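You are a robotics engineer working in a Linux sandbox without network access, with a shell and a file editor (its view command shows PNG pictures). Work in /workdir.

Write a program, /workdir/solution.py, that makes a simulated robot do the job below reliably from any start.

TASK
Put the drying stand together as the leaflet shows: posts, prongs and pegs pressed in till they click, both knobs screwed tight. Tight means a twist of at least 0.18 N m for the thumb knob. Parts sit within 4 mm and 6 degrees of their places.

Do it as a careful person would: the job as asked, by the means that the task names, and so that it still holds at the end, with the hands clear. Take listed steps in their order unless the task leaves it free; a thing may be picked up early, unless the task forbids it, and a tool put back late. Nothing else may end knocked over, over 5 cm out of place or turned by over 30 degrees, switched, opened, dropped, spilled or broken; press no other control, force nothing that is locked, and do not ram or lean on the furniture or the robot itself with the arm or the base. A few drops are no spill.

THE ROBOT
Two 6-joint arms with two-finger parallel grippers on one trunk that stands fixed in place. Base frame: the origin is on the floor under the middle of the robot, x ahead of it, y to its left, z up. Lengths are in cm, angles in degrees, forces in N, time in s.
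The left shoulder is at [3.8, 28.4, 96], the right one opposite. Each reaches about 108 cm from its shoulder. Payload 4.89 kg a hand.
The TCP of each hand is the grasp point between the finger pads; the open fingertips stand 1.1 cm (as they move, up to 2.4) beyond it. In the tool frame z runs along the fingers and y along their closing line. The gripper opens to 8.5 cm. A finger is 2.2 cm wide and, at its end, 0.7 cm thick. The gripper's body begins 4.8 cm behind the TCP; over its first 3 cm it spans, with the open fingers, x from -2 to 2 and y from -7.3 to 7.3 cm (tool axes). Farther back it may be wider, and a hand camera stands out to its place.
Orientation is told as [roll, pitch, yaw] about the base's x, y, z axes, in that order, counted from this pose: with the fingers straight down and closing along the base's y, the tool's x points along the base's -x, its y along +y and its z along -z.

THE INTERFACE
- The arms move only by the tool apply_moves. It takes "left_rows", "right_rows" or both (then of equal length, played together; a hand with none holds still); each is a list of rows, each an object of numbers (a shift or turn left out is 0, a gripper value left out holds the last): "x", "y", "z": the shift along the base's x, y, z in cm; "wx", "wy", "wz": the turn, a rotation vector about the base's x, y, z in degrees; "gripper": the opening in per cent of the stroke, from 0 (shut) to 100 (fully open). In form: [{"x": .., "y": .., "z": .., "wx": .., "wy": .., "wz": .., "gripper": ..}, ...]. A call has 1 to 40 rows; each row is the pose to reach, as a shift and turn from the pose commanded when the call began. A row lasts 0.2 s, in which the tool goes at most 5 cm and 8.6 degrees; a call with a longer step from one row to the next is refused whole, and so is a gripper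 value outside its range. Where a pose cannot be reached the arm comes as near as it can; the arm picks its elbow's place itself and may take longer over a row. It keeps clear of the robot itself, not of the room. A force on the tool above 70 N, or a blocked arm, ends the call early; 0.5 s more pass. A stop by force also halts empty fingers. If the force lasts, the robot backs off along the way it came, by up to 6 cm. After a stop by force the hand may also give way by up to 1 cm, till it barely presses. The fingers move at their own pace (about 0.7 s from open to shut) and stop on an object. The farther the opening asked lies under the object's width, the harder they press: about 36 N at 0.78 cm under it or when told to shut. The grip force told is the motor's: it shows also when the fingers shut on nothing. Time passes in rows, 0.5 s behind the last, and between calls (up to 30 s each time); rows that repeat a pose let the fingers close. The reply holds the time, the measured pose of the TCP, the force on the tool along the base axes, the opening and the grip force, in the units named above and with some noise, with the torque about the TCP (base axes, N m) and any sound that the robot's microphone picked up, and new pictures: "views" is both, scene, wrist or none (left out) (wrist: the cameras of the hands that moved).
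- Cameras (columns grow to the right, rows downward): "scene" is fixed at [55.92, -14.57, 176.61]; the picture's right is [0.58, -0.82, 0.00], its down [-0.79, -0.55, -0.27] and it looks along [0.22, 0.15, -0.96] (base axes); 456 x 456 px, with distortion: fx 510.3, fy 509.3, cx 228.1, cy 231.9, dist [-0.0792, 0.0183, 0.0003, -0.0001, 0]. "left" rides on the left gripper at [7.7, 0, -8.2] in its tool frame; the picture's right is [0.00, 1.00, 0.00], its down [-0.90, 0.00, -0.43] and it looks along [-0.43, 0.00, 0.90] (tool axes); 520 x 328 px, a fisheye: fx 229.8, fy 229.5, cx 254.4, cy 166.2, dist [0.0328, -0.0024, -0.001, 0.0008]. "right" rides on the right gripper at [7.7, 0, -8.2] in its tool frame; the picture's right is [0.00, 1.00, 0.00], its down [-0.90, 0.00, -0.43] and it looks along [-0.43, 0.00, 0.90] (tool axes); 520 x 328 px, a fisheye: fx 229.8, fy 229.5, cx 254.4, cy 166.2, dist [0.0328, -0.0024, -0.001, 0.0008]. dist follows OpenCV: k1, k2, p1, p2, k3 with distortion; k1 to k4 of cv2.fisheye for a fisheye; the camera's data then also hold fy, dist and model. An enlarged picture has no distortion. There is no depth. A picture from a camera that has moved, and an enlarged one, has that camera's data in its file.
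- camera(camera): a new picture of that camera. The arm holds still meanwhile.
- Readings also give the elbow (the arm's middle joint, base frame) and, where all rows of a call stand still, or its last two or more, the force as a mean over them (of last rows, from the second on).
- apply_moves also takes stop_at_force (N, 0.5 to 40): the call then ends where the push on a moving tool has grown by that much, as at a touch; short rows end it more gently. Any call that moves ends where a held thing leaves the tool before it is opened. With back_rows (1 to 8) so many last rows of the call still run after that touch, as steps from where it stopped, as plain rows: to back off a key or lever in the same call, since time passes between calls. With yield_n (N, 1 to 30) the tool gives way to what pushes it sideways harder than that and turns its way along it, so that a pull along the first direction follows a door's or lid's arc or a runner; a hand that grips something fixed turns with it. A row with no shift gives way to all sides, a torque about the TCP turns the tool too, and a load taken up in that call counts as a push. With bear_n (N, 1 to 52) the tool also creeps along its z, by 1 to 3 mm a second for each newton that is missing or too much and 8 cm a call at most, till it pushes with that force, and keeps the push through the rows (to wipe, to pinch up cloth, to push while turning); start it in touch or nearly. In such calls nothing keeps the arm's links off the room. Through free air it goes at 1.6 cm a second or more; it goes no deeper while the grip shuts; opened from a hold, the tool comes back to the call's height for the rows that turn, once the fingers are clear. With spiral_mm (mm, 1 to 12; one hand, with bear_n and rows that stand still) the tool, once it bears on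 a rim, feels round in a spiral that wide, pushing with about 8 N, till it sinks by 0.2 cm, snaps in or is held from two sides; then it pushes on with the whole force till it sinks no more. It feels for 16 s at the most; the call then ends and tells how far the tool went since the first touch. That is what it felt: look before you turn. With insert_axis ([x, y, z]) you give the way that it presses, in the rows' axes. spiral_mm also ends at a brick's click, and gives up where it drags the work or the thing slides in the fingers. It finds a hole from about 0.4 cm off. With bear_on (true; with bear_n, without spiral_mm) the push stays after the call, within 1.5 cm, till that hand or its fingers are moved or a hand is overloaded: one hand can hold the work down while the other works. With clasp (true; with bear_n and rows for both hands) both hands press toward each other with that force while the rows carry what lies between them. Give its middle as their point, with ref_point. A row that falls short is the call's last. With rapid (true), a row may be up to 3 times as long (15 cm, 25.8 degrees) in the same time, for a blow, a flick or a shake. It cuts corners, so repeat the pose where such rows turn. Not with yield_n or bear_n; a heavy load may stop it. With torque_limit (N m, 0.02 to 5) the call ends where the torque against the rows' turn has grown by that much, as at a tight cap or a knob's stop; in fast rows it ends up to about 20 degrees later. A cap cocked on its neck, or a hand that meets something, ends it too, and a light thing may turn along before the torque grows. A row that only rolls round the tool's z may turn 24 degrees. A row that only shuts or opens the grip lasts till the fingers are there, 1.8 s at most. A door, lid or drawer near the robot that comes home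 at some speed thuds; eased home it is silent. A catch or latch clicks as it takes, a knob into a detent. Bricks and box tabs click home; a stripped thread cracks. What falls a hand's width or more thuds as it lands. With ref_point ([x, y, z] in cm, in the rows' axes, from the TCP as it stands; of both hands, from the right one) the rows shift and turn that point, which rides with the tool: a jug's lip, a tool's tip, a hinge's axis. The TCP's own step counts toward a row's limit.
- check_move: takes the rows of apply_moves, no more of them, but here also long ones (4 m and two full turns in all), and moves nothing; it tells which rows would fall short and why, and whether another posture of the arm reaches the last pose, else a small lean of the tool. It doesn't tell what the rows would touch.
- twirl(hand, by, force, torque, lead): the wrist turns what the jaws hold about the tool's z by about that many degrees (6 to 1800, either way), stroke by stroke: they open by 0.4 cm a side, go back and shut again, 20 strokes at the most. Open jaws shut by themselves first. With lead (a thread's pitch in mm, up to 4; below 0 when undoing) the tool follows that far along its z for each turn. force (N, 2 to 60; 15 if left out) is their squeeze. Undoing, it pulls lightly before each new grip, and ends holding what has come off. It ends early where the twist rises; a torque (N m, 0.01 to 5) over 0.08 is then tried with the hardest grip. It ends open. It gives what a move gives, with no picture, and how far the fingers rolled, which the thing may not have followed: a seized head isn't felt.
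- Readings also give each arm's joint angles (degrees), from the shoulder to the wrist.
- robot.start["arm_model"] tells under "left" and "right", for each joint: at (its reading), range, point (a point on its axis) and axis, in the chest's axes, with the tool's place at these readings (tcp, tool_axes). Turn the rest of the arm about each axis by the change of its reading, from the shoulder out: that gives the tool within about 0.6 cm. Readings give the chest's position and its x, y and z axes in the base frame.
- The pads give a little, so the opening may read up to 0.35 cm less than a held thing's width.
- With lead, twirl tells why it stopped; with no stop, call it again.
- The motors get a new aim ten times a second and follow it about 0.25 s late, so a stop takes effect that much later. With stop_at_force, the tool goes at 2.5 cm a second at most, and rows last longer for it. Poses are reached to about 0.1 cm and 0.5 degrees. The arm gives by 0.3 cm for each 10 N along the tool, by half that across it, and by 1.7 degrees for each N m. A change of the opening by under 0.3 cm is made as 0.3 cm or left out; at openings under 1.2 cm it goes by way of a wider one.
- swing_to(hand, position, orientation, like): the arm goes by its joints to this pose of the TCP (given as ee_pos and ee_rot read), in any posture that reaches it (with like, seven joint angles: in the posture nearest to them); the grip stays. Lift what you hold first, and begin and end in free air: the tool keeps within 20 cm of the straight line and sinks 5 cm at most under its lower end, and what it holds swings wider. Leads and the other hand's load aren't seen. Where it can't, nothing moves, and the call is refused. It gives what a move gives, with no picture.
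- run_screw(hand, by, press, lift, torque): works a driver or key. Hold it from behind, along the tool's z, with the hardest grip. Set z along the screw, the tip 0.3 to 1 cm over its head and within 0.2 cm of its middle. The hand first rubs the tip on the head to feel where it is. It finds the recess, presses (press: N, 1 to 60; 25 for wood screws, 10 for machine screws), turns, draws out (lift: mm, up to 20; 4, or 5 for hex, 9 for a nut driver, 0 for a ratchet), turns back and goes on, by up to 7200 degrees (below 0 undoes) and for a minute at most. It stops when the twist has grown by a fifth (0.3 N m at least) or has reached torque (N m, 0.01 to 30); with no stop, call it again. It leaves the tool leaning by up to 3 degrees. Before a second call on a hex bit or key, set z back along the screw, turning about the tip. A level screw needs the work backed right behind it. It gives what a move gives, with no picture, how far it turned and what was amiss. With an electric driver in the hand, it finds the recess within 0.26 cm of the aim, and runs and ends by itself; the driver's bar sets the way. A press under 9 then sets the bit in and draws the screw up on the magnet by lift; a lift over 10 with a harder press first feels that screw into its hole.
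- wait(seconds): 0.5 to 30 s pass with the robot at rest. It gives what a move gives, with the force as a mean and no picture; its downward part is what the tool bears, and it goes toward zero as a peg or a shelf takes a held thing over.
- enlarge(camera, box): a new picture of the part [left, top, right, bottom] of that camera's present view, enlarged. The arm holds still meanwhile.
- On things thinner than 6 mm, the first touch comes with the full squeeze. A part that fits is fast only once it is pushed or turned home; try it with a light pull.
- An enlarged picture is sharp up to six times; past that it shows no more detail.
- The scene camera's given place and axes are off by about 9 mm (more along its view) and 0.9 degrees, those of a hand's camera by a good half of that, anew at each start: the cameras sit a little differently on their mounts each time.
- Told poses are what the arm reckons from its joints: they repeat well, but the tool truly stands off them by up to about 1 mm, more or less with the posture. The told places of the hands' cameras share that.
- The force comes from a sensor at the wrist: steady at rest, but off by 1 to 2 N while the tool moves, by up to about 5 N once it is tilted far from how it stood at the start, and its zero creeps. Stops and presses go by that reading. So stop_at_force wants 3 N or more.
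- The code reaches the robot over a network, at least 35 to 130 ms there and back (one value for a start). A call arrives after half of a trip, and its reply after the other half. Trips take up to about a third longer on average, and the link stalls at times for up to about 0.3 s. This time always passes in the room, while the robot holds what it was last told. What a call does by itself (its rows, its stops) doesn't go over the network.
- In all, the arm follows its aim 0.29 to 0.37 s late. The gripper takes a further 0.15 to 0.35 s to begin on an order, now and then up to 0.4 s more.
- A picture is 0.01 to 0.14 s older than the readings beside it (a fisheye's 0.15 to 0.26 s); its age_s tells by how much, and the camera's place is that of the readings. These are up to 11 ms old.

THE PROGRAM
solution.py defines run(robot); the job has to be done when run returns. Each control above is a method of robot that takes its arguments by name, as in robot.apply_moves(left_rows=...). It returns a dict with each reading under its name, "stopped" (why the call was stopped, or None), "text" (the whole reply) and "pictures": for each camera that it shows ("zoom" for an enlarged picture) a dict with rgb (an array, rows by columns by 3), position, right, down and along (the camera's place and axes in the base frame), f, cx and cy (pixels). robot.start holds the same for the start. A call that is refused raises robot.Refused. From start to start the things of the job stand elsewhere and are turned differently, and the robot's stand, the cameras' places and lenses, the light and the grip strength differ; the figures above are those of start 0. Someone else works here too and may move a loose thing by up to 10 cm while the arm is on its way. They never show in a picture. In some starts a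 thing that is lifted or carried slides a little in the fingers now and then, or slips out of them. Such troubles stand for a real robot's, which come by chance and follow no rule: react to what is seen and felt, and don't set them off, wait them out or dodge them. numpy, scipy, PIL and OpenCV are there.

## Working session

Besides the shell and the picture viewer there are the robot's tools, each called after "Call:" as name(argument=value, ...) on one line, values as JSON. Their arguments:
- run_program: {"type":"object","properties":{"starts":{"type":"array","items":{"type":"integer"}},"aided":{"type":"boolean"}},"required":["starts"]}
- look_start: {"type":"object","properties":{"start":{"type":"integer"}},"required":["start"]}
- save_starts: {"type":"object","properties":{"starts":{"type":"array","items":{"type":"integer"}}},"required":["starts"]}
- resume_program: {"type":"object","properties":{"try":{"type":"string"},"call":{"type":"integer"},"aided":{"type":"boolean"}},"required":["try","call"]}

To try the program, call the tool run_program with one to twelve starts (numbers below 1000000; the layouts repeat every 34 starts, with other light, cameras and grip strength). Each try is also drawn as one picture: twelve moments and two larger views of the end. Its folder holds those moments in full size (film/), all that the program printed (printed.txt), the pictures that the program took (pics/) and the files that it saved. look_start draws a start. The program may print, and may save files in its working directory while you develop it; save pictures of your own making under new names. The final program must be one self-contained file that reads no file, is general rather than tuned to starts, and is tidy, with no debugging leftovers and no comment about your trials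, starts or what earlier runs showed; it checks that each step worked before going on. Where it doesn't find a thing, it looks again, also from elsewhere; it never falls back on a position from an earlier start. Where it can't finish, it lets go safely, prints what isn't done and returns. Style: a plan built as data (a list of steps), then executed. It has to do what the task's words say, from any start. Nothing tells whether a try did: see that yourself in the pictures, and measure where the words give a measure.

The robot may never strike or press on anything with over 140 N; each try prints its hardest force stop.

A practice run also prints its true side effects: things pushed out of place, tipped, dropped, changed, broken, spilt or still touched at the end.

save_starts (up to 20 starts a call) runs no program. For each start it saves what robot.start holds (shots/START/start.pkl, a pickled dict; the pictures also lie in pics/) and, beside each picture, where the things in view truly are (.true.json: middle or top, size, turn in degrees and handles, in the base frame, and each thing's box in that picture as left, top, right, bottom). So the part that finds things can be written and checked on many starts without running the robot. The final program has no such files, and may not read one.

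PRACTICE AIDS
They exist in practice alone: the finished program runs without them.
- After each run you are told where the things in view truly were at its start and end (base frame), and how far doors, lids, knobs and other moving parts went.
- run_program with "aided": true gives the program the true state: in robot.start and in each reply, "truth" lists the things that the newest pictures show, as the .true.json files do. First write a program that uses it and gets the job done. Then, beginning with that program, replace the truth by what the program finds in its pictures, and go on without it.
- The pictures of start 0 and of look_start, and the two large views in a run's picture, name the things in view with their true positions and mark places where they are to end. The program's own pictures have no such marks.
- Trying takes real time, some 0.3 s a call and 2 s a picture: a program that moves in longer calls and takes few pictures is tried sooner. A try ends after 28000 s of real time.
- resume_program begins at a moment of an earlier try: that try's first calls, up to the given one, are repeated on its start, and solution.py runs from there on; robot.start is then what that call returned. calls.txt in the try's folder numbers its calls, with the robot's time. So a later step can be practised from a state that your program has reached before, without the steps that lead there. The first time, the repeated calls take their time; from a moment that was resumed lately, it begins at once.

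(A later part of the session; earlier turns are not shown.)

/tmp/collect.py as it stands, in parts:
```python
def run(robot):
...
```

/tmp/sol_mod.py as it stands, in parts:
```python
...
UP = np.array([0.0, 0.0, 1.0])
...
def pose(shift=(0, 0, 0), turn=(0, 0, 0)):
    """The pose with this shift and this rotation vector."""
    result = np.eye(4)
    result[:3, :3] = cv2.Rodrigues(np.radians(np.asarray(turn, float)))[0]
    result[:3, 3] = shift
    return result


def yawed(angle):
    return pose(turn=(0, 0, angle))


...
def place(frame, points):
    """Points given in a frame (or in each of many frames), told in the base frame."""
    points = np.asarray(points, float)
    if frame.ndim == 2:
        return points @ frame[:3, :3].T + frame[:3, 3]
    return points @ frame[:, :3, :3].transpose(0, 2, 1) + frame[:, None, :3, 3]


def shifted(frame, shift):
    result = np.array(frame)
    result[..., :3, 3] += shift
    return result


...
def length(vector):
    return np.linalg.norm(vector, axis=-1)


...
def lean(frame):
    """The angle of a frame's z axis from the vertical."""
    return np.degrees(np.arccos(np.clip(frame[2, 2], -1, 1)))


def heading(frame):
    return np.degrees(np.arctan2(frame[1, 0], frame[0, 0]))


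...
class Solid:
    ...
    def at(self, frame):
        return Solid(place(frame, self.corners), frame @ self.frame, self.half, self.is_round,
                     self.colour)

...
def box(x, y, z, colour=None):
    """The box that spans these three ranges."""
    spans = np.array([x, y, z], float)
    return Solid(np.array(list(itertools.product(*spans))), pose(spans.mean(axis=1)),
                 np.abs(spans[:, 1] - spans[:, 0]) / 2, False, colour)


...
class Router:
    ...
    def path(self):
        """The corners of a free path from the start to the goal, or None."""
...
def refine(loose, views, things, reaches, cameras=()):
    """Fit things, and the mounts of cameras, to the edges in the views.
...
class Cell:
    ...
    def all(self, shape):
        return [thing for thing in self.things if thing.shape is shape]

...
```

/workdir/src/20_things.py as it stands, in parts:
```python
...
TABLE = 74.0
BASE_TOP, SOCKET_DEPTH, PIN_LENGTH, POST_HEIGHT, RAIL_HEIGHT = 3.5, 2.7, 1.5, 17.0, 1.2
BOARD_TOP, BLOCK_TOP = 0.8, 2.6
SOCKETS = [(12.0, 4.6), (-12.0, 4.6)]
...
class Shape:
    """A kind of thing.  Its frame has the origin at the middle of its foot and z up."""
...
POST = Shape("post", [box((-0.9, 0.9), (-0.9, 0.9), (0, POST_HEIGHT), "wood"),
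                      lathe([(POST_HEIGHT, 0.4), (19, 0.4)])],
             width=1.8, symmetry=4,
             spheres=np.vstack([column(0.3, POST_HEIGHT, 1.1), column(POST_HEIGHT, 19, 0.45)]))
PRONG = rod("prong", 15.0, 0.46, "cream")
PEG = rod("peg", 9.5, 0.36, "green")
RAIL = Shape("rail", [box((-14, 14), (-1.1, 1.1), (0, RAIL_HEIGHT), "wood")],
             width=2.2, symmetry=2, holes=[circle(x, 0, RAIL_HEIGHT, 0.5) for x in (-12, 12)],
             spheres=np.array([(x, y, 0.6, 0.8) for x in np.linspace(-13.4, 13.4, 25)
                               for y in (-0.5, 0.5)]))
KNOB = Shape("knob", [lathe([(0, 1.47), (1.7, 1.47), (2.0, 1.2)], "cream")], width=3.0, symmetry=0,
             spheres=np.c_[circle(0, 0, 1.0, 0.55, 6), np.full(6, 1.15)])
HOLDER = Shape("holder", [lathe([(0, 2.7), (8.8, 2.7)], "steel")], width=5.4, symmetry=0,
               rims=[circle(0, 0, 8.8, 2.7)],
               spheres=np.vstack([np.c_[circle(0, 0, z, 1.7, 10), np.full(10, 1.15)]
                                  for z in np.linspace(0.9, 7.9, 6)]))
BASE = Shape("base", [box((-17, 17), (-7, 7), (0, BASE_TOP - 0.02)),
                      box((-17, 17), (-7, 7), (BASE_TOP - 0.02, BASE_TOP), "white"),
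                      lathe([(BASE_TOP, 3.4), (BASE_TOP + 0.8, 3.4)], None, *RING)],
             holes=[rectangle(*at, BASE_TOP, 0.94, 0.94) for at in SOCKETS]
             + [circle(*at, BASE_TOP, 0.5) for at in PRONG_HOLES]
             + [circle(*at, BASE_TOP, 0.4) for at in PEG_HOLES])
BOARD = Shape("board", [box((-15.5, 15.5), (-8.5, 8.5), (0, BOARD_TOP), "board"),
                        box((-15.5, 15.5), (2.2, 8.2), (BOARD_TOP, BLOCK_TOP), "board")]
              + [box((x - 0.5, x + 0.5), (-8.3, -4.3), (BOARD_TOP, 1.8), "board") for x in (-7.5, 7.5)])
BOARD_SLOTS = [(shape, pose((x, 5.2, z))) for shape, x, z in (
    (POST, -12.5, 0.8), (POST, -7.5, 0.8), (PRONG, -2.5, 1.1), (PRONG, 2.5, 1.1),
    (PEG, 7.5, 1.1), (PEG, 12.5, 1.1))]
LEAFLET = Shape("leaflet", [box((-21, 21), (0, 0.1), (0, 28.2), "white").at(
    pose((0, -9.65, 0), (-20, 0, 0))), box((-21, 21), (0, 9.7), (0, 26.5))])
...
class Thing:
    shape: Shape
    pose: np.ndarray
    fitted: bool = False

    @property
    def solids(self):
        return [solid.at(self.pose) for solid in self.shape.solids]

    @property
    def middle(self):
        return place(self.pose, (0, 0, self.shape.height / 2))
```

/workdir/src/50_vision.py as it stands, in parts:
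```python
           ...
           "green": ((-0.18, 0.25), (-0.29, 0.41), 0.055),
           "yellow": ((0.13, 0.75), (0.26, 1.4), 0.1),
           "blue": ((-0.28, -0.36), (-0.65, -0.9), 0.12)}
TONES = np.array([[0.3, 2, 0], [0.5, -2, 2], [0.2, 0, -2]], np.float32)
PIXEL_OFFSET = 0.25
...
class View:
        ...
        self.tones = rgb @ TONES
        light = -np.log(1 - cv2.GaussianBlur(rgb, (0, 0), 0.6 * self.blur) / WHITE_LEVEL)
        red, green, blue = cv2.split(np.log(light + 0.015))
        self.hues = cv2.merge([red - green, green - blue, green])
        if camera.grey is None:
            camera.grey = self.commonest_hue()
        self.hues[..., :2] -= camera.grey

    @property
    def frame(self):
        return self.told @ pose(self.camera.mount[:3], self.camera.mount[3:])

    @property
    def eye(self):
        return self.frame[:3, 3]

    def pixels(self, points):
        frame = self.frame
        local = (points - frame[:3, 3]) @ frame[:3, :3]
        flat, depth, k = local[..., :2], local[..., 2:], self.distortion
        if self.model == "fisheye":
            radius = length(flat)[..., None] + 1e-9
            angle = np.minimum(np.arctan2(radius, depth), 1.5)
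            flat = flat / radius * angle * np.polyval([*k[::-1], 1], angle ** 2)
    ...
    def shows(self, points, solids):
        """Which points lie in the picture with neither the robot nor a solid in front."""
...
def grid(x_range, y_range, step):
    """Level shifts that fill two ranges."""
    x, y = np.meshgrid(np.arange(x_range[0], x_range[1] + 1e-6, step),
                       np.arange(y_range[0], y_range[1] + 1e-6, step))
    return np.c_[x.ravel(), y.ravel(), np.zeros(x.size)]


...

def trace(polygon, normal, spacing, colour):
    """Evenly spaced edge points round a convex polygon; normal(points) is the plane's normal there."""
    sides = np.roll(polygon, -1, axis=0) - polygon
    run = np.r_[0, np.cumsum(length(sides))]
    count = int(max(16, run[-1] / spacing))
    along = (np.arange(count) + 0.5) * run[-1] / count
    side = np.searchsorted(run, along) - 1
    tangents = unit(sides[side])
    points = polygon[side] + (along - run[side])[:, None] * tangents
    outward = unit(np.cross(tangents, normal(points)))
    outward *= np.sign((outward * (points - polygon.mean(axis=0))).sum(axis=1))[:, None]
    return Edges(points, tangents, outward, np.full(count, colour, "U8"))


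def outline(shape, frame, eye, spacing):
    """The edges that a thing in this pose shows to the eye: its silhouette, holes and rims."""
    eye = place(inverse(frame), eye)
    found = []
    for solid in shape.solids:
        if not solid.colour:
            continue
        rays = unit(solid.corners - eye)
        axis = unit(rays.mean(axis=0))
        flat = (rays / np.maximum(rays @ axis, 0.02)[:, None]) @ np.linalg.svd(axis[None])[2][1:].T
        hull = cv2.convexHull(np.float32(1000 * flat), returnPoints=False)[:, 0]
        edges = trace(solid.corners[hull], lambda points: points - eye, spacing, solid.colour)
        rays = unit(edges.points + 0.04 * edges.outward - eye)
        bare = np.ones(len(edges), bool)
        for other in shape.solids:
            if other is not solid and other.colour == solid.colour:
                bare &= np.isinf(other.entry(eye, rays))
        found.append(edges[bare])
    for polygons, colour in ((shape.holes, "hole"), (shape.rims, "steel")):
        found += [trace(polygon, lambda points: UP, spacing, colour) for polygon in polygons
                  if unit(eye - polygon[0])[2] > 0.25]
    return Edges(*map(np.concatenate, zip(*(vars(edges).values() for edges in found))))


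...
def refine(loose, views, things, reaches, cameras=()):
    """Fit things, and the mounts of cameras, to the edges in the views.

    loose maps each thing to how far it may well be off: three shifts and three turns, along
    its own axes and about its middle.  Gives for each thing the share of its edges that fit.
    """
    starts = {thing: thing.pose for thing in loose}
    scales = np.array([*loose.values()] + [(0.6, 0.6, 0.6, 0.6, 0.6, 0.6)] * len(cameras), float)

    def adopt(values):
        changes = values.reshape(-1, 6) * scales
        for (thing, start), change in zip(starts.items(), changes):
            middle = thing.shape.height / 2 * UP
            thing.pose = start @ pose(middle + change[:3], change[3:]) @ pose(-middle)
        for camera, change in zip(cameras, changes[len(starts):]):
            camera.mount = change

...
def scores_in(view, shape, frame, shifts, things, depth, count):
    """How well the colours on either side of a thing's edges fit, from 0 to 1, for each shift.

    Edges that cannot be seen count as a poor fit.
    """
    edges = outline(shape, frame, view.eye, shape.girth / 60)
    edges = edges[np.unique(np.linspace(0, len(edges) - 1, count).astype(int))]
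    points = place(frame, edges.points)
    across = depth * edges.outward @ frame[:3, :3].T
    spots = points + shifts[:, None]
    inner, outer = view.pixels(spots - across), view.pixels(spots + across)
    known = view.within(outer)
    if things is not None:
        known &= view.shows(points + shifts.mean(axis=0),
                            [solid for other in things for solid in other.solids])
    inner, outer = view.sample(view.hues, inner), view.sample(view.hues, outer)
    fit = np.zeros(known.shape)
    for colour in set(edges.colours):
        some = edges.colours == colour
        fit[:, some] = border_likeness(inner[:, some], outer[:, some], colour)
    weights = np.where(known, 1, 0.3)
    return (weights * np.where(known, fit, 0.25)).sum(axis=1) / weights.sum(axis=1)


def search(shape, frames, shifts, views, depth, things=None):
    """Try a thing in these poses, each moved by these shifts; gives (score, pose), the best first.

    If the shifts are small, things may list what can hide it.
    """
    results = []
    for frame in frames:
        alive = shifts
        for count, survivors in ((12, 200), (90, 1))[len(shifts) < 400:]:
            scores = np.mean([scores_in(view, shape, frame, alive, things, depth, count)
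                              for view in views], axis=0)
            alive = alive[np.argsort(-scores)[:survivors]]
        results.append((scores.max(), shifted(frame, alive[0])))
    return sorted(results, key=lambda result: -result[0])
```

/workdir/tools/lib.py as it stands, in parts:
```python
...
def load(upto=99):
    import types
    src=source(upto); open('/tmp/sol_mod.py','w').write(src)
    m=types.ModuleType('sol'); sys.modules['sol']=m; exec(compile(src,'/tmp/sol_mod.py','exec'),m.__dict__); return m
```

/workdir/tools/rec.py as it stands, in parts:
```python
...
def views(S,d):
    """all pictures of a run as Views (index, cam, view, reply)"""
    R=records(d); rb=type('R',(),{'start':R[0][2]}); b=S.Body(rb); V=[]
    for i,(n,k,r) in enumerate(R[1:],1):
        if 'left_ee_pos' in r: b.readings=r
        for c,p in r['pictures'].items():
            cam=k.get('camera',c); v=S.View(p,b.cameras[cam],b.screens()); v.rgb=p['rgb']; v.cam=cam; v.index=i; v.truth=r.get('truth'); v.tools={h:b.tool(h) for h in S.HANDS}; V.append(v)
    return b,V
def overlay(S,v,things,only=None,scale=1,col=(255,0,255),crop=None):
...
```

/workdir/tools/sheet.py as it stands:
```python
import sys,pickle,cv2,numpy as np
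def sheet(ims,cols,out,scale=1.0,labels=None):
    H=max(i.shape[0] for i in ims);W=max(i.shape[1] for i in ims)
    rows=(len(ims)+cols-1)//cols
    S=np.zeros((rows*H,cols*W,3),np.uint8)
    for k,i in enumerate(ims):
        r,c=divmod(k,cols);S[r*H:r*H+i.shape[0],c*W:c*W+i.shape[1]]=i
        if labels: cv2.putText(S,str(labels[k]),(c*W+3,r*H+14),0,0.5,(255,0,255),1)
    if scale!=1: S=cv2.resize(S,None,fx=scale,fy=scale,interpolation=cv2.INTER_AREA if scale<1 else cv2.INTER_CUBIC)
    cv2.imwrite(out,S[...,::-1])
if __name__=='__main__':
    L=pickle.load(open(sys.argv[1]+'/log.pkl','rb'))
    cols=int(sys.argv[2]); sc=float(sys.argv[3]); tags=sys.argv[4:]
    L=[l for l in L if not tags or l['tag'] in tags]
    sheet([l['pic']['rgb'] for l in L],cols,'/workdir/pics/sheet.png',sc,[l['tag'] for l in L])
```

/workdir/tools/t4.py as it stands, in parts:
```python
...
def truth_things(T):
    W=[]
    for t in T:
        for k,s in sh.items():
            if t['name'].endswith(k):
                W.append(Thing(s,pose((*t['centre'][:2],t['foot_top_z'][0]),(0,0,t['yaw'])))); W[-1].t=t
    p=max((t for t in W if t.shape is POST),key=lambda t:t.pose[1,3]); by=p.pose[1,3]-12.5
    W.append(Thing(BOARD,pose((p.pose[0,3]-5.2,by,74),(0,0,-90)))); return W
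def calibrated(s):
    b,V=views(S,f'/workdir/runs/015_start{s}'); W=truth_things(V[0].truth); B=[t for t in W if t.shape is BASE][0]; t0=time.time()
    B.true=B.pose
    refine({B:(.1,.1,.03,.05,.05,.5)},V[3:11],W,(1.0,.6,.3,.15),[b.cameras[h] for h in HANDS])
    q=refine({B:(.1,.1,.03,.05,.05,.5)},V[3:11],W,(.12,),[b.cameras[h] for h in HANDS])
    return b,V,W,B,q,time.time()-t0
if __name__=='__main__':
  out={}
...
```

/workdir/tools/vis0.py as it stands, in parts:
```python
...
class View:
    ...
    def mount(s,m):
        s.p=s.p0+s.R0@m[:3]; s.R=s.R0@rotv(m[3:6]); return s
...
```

View /workdir/pics/sheet.png

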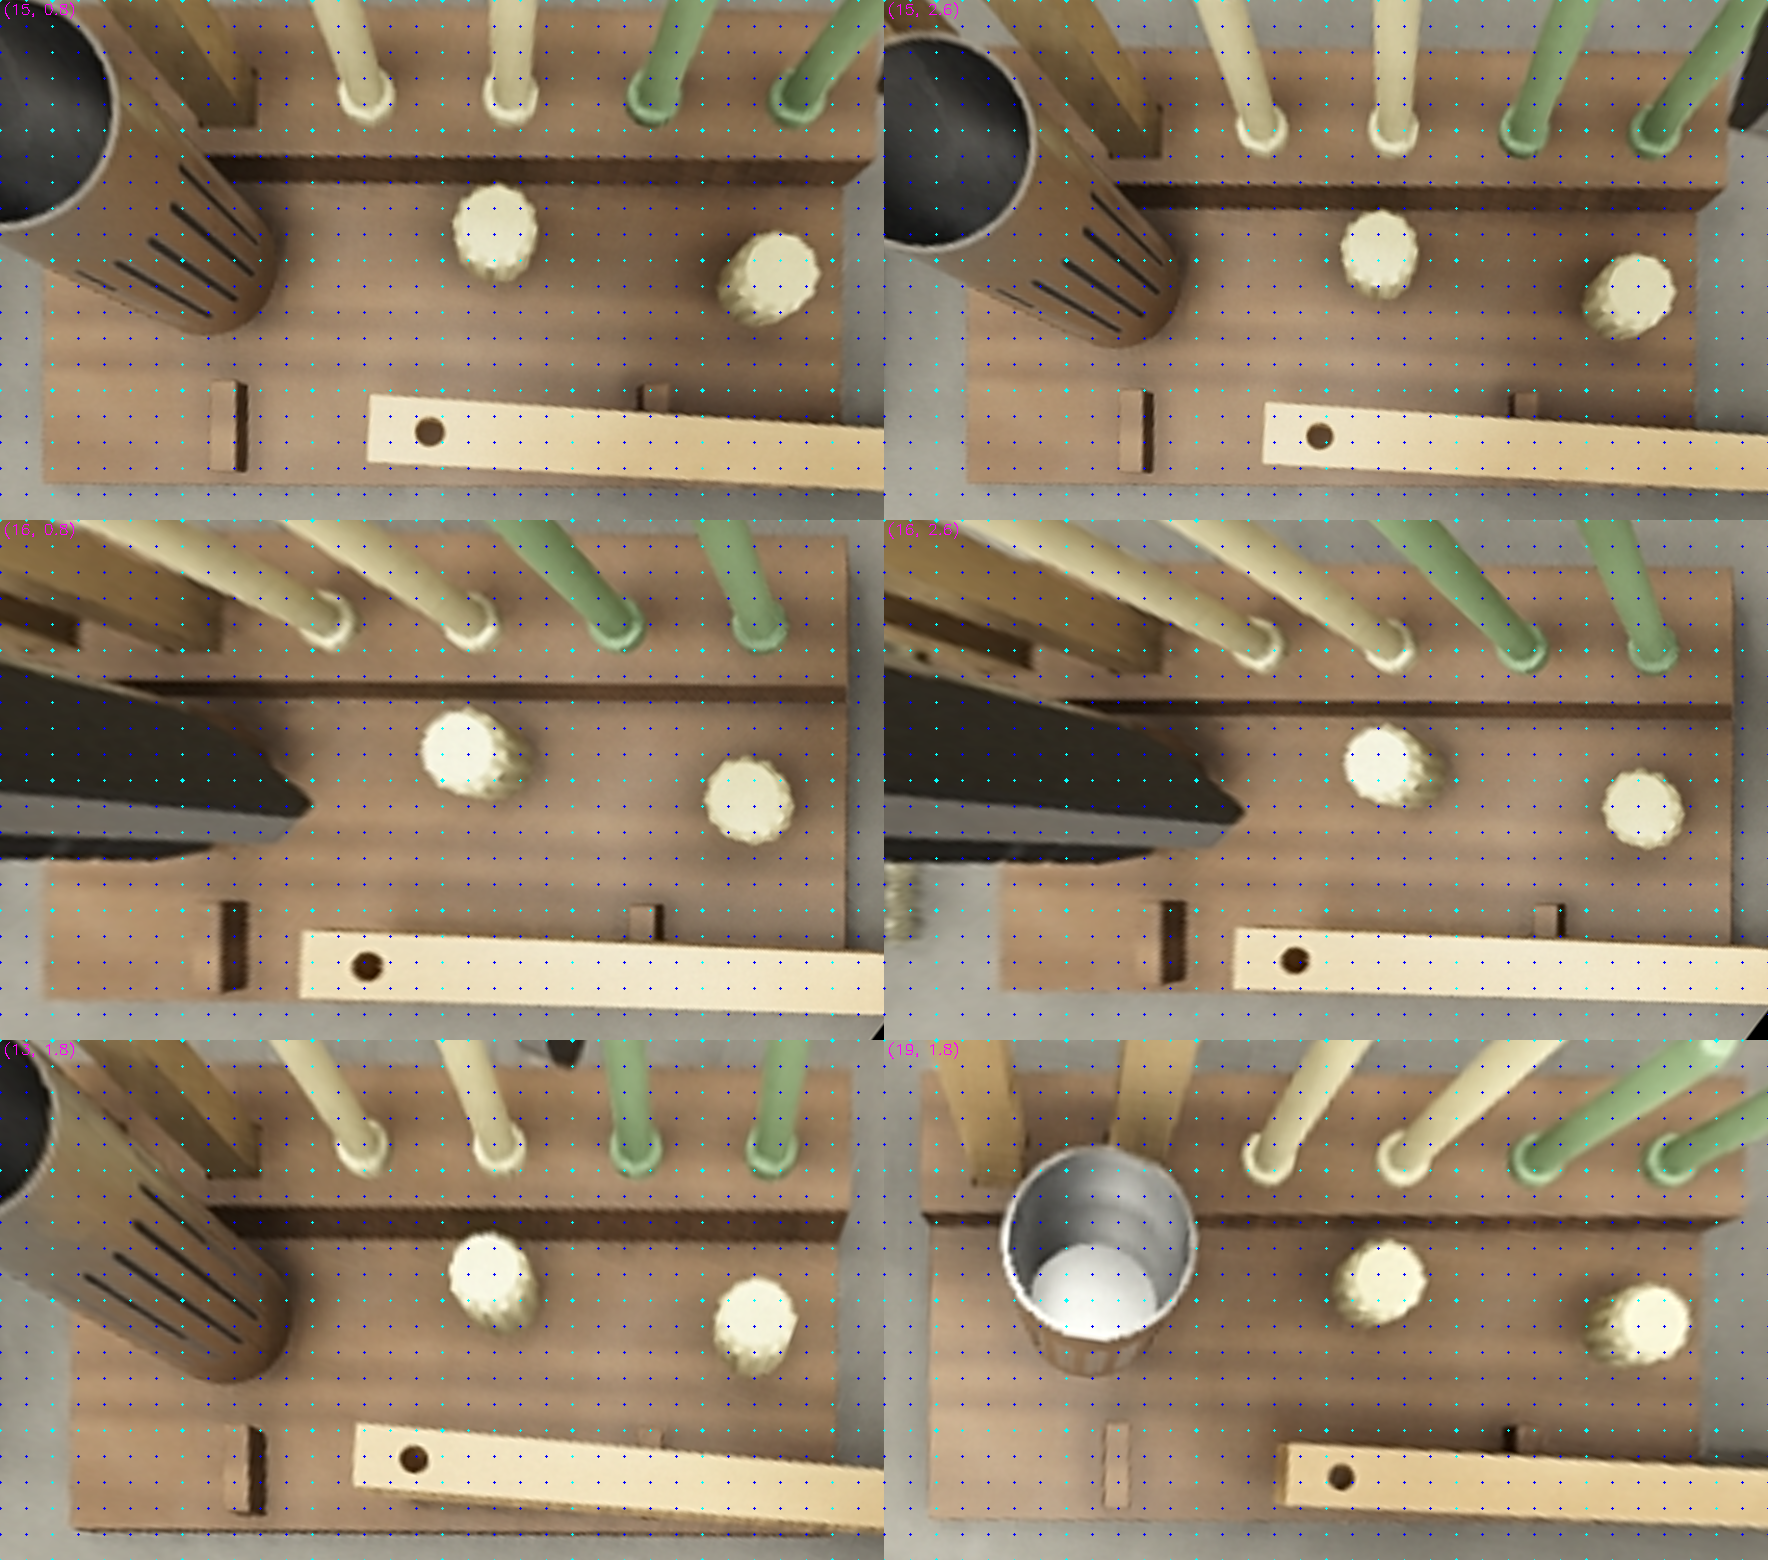

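```bash
cd /workdir; python - <<'E'
s=open('src/20_things.py').read()
a=s.index('BOARD = Shape'); b=s.index('BOARD_SLOTS =')
s=s[:a]+'''BOARD = Shape("board", [box((-15.4, 15.4), (-8.5, 8.25), (0, BOARD_TOP), "board"),
                        box((-15.4, 15.4), (3.0, 8.25), (BOARD_TOP, BLOCK_TOP), "board")]
              + [box((x - 0.5, x + 0.5), (-8.0, -4.6), (BOARD_TOP, RIDGE_TOP)) for x in (-8, 8)])
'''+s[b:]
s=s.replace('BOARD_TOP, BLOCK_TOP = 0.8, 2.6','BOARD_TOP, RIDGE_TOP, BLOCK_TOP = 0.8, 1.8, 2.6')
s=s.replace('''    fitted: bool = False
''','''    fitted: bool = False
    grip: np.ndarray = None
''')
s+='''
    @property
    def hinge(self):
        """The point, in its own frame, that the thing would turn about."""
        if self.grip is None:
            return self.shape.height / 2 * UP
        return place(self.grip, (0, 0, 0.5))
'''
open('src/20_things.py','w').write(s)
s=open('src/50_vision.py').read()
s=s.replace('''0.055),
           "yellow": ((0.13, 0.75), (0.26, 1.4), 0.1),
           "blue": ((-0.28, -0.36), (-0.65, -0.9), 0.12)}''','0.055)}')
s=s.replace('''            middle = thing.shape.height / 2 * UP
            thing.pose = start @ pose(middle + change[:3], change[3:]) @ pose(-middle)''','''            thing.pose = start @ pose(thing.hinge + change[:3], change[3:]) @ pose(-thing.hinge)''')
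s=s.replace("its own axes and about its middle.","its own axes and about its hinge.")
a=s.index('def search(')
s=s[:a]+'''def search(shape, frames, shifts, views, depth, things=None):
    """Try a thing in these poses, each moved by these shifts; gives (score, pose), the best first.

    If the shifts are small, things may list what can hide it.
    """
    results = []
    for frame in frames:
        alive = shifts
        for count, survivors in ((14, 150), (90, 40))[len(shifts) < 300:]:
            scores = np.mean([scores_in(view, shape, frame, alive, things, depth, count)
                              for view in views], axis=0)
            best = np.argsort(-scores)[:survivors]
            alive, scores = alive[best], scores[best]
        results += [(score, shifted(frame, shift)) for score, shift in zip(scores, alive)]
    return sorted(results, key=lambda result: -result[0])
'''
open('src/50_vision.py','w').write(s)
E
cat > src/75_finding.py <<'E'


# ---------------------------------------------------------------------------- finding

WORK_AREA = ((64, 104), (-48, 56))
LEAFLET_AREA = ((98, 124), (-30, 50))


def resting(shape, level, yaw, roll=0):
    """The pose in which a thing, rolled about its x axis, lies on a level, its middle over the origin."""
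    frame = yawed(yaw) @ pose(turn=(roll, 0, 0)) @ pose(-shape.height / 2 * UP)
    lowest = min(place(frame, solid.corners)[:, 2].min() for solid in shape.solids)
    return shifted(frame, (level - lowest) * UP)


def hunt(shape, frames, view, things, step, area=WORK_AREA):
    """The likeliest places of a thing in an area that these things leave in sight, the best first."""
    shifts = grid(*area, step)
    centre = shifts.mean(axis=0)
    top = max(place(frames[0], solid.corners)[:, 2].max() for solid in shape.solids)
    if things:
        shifts = shifts[view.shows(shifts + top * UP, [s for thing in things for s in thing.solids])]
    found = []
    if len(shifts):
        for score, frame in search(shape, shifted(frames, centre), shifts - centre, [view], step):
            thing = Thing(shape, frame)
            if all(length(thing.middle - other.middle) > 2.5 for _, other in found):
                found.append((score, thing))
            if len(found) == 3:
                break
    return found
E
cat > tools/t8.py <<'E'
from t4 import *
S=load(75); globals().update({k:v for k,v in S.__dict__.items() if k[:2]!="__"})
import t4; t4.__dict__.update({k:v for k,v in S.__dict__.items() if k[:2]!="__"}); t4.S=S; t4.sh={'base':BASE,'rail':RAIL,'holder':HOLDER,'post':POST,'knob':KNOB,'prong':PRONG,'peg':PEG}
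if __name__=='__main__':
  ims=[]
  for s in (1,2,4,6,8,10,13,15,17,22):
    b,V=views(S,f'/workdir/runs/015_start{s}'); W=truth_things(V[0].truth); v=V[0]; found=[]
    def rep(shape,res,t0):
        tr=[t for t in W if t.shape is shape]
        print(' ',shape.name,' | '.join('%.2f d%.1f y%d'%(sc,min([length(t.middle-o.middle) for o in tr] or [t.pose[0,3]]),(heading(t.pose)-(heading(tr[0].pose) if tr else 0)+90)%180-90) for sc,t in res),'%.1fs'%(time.time()-t0),end=';')
    print('\n',s,end='')
    t0=time.time(); r=hunt(LEAFLET,[pose(TABLE*UP,(0,0,y)) for y in range(-130,-49,3)],v,[],.8,LEAFLET_AREA); rep(LEAFLET,r[:1],t0); found.append(r[0][1])
    for shape in (BASE,BOARD):
        t0=time.time(); r=hunt(shape,[resting(shape,TABLE,y) for y in range(-180,0,4)],v,found[:1],.8); rep(shape,r[:2],t0); found.append(r[0][1])
    ims.append(overlay(S,v,found))
  sheet(ims,4,'/workdir/pics/sheet.png')
E
python tools/t8.py
```

```text
 1  leaflet 0.63 d112.4 y-73 0.4s;  base 0.78 d2.1 y1 | 0.57 d8.9 y1 1.1s;  board 0.63 d2.0 y2 | 0.45 d14.7 y2 1.2s;
 2  leaflet 0.51 d110.8 y-85 0.4s;  base 0.42 d20.3 y-63 | 0.42 d9.3 y1 1.1s;  board 0.59 d2.3 y-2 | 0.45 d3.1 y2 1.3s;
 4  leaflet 0.68 d116.4 y-70 0.4s;  base 0.41 d25.8 y-23 | 0.39 d28.2 y13 1.2s;  board 0.66 d1.5 y-2 | 0.48 d8.8 y-90 1.3s;
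 6  leaflet 0.63 d115.6 y-82 0.4s;  base 0.50 d3.1 y-7 | 0.45 d24.1 y77 1.2s;  board 0.52 d2.2 y-2 | 0.42 d15.7 y-2 1.3s;
 8  leaflet 0.56 d111.6 y86 0.5s;  base 0.81 d0.1 y-1 | 0.49 d6.3 y-1 1.2s;  board 0.59 d0.8 y2 | 0.49 d9.9 y-90 1.5s;
 10  leaflet 0.49 d115.6 y77 0.5s;  base 0.76 d1.7 y2 | 0.53 d7.4 y2 1.3s;  board 0.65 d0.8 y2 | 0.46 d75.2 y-90 1.5s;
 13  leaflet 0.39 d111.6 y-79 0.4s;  base 0.76 d1.1 y2 | 0.56 d5.7 y-2 1.2s;  board 0.69 d0.9 y-2 | 0.48 d38.0 y-2 1.5s;
 15  leaflet 0.57 d119.6 y-79 0.5s;  base 0.82 d2.0 y2 | 0.53 d8.5 y-2 1.3s;  board 0.54 d2.0 y2 | 0.48 d76.7 y-90 1.5s;
 17  leaflet 0.39 d101.2 y89 0.5s;  base 0.45 d10.1 y-1 | 0.40 d14.6 y-33 1.1s;  board 0.65 d0.9 y-2 | 0.47 d10.5 y-2 1.2s;
 22  leaflet 0.65 d116.4 y89 0.5s;  base 0.78 d1.7 y-2 | 0.60 d4.8 y-2 1.4s;  board 0.53 d1.5 y-2 | 0.41 d8.8 y-90 1.5s;
```

View /workdir/pics/sheet.png

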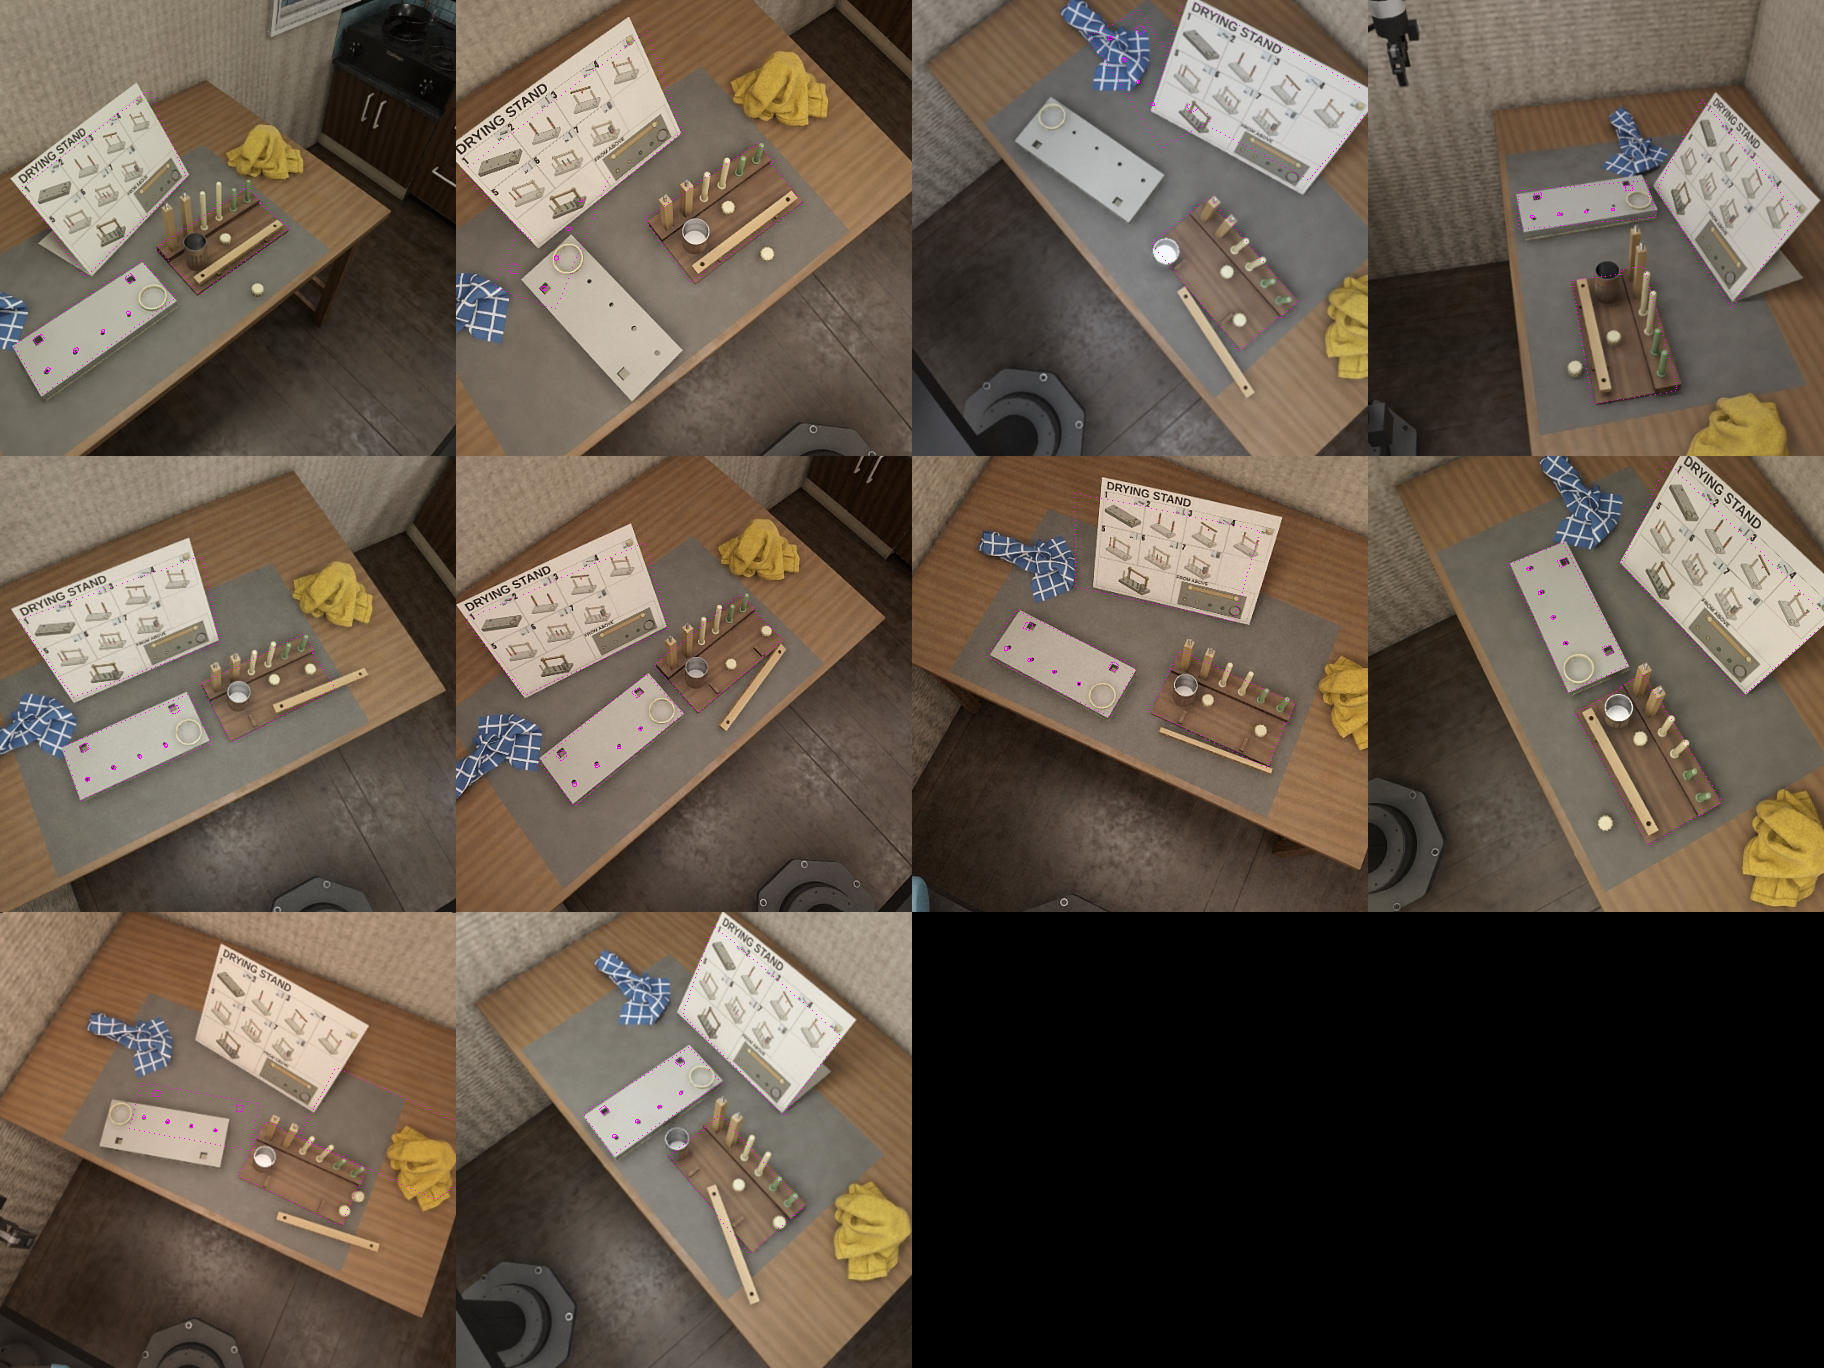

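```bash
cd /workdir; cat > tools/t9.py <<'E'
from t8 import *
for s in (8,22,1):
    b,V,W,B,q,dt=calibrated(s); v=V[0]
    board=W[-1]
    refine({board:(.3,.3,.001,.001,.001,1)},V[11:],W,(1,.5,.25,.15))
    fx={t:(.01,)*6 for t in W if t.shape in (BASE,BOARD,POST,PRONG,PEG)}
    q=refine(fx,V[:3],W,(2.5,1.5,.8,.4,.2),[b.cameras['scene']]); print(s,b.cameras['scene'].mount.round(2),np.round(list(q.values()),2))
    L0=hunt(LEAFLET,[pose(TABLE*UP,(0,0,y)) for y in range(-130,-49,3)],v,[],.8,LEAFLET_AREA)[0][1]
    for w,h in ((21,29.7),(21,31),(21,32),(21.5,30.5),(22,31),(22,32),(20.5,31)):
        sh=Shape('l',[box((-w,w),(0,.1),(0,h),'white')]); L=Thing(sh,L0.pose@pose((0,-11,0),(-28,0,0)))
        q=refine({L:(2,2,2,6,.5,3)},[v]+V[3:],W+[L],(3,2,1,.5,.25))
        print('  ',w,h,'%.2f'%q[L],L.pose[:3,3].round(1),'lean %.1f'%lean(L.pose),place(L.pose,(0,0,h)).round(1),round(heading(L.pose)))
E
python tools/t9.py; grep -h -A12 leaflet shots/8/pics/*scene.true.json | head -30; ls runs/015_start8
```

```text
8 [-0.04 -0.83 -0.11 -0.62  0.33  0.11] [0.97 0.91 0.89 0.98 0.94 0.98 0.98 0.69]
   21 29.7 0.79 [100.8  15.2  74.4] lean 29.0 [115.2  14.9 100.4] -91
   21 31 0.78 [100.8  15.2  74.4] lean 28.5 [115.7  14.9 101.6] -91
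   21 32 0.78 [100.8  15.2  74.4] lean 29.5 [116.6  14.9 102.3] -91
   21.5 30.5 0.68 [101.   15.7  74.2] lean 29.6 [116.1  15.5 100.7] -92
   22 31 0.64 [101.   16.2  74.3] lean 31.1 [117.   16.  100.8] -92
   22 32 0.65 [100.9  16.2  74.4] lean 29.8 [116.8  16.  102.1] -91
   20.5 31 0.66 [100.8  14.8  74.5] lean 26.3 [114.5  14.3 102.3] -90
22 [-0.77  0.23  0.93 -0.54 -0.2  -0.11] [0.99 0.74 0.98 1.   1.   1.   1.   0.66]
   21 29.7 0.66 [104.1   5.1  74.3] lean 28.5 [118.3   5.1 100.4] -89
   21 31 0.66 [104.2   5.   74.3] lean 26.0 [117.8   5.1 102.1] -89
   21 32 0.58 [104.3   4.9  74.2] lean 21.9 [116.2   4.9 103.9] -89
   21.5 30.5 0.58 [104.5   5.4  74. ] lean 28.9 [119.2   5.8 100.7] -90
   22 31 0.49 [104.6   5.3  73.9] lean 25.8 [118.1   5.9 101.8] -91
   22 32 0.50 [104.4   5.2  74.1] lean 21.9 [116.3   5.7 103.7] -91
   20.5 31 0.55 [104.    4.8  74.5] lean 25.7 [117.5   4.4 102.4] -88
1 [ 0.27 -0.76  0.73 -0.33  0.97  0.22] [0.97 0.94 0.92 0.99 1.   0.97 0.93 0.92]
   21 29.7 0.56 [101.3  -4.1  74.6] lean 30.4 [115.6   0.5 100.2] -72
   21 31 0.58 [101.3  -4.1  74.6] lean 30.0 [116.    0.7 101.4] -72
   21 32 0.58 [101.3  -4.1  74.6] lean 30.0 [116.5   0.8 102.3] -72
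   21.5 30.5 0.45 [101.7  -4.4  74.3] lean 31.1 [116.7   0.2 100.4] -71
   22 31 0.36 [102.2  -4.7  73.9] lean 31.8 [ 1.179e+02 -1.000e-01  1.002e+02] -70
   22 32 0.37 [102.1  -4.7  74. ] lean 32.1 [1.184e+02 1.000e-01 1.011e+02] -70
   20.5 31 0.46 [101.2  -3.8  74.6] lean 28.6 [115.2   1.  101.8] -73
calls.txt
film
film.png
pics
printed.txt
rec.pkl
solution.py
```

```bash
cd /workdir; python - <<'E'
s=open('src/20_things.py').read()
a=s.index('LEAFLET = Shape'); b=s.index('ROOM =')
s=s[:a]+'''LEAFLET = Shape("leaflet", [box((-21, 21), (0, 0.1), (0, 29.7), "white").at(
    pose((0, 0, 0.6), (-30, 0, 0))), box((-21, 21), (15, 22), (0, 26))])
'''+s[b:]
open('src/20_things.py','w').write(s)
s=open('src/50_vision.py').read()
s=s.replace('def trace(polygon, normal, spacing, colour):','def trace(polygon, normal, spacing, fewest, colour):').replace('max(16, run[-1] / spacing)','max(fewest, run[-1] / spacing)')
s=s.replace('def outline(shape, frame, eye, spacing):','def outline(shape, frame, eye, spacing, fewest=16):').replace('spacing, solid.colour)','spacing, fewest, solid.colour)').replace('UP, spacing, colour)','UP, spacing, fewest, colour)')
s=s.replace('shape.girth / 60)','shape.girth / 60, 4)')
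open('src/50_vision.py','w').write(s)
E
sed -i 's/LEAFLET_AREA = .*/LEAFLET_AREA = ((90, 116), (-30, 50))/' src/75_finding.py
python - <<'E'
import pickle
for r in ('005','006','008','013'):
    try:
        L=pickle.load(open(f'/workdir/runs/{r}_start0/log.pkl','rb')); print(r,[(l['tag'],l['box'] is not None) for l in L])
    except Exception as e: print(r,e)
E
```

```text
005 [('c0', False), ('c1', True), ('c2', True), ('c3', True), ('c4', True), ('c5', True), ('hover', False), ('hoverz', True), ('at', False), ('gripped', False), ('lift', False), ('liftz', True), ('above', False), ('abovez', True), ('touchz', True), ('inz', True), ('after', False)]
006 [('lift0', True), ('above0', True), ('after0', False), ('lift1', True), ('above1', True), ('after1', False)]
008 [('railhover', False), ('railgrip', False), ('railabove', False), ('railabove2', False), ('railabove2z', True), ('raildown', False), ('railon', False), ('knobhover', True), ('knobgrip', True), ('knobabove', True), ('knobtouch', True), ('tw0', True), ('tw1', True), ('tw2', True), ('tw3', True)]
013 [('postabove', True), ('postrim0', True), ('postrim1', True), ('postrim2', True), ('postin', True), ('pronghover', True), ('prongabove', True), ('prongrim1', True), ('prongrim2', True), ('prongin', True), ('peghover', True), ('pegabove', True), ('pegrim0', True), ('pegrim1', True), ('pegrim2', True), ('pegin', True)]
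```

```bash
cd /workdir; python - <<'E'
import pickle,sys
sys.path.insert(0,'tools')
from sheet import sheet
A=pickle.load(open('runs/008_start0/log.pkl','rb')); B=pickle.load(open('runs/013_start0/log.pkl','rb'))
L=[l for l in A if l['tag'] in('railabove2','railabove2z','knobhover','knobgrip','knobabove','knobtouch')]+[l for l in B if l['tag'] in('postabove','postrim0','pronghover','prongabove','pegabove','pegrim0')]
sheet([l['pic']['rgb'] for l in L],4,'pics/sheet.png',0.9,[l['tag'] for l in L]); print([l['pic']['rgb'].shape for l in L],[l['box'] for l in L])
E
```

```text
[(328, 520, 3), (520, 520, 3), (520, 520, 3), (520, 520, 3), (520, 520, 3), (520, 520, 3), (520, 520, 3), (520, 520, 3), (520, 520, 3), (520, 520, 3), (520, 520, 3), (520, 520, 3)] [None, [194, 0, 314, 120], [174, 20, 334, 180], [174, 120, 334, 280], [174, 120, 334, 280], [174, 120, 334, 280], [209, 20, 299, 110], [209, 20, 299, 110], [174, 40, 334, 200], [209, 40, 299, 130], [209, 60, 299, 150], [209, 60, 299, 150]]
```

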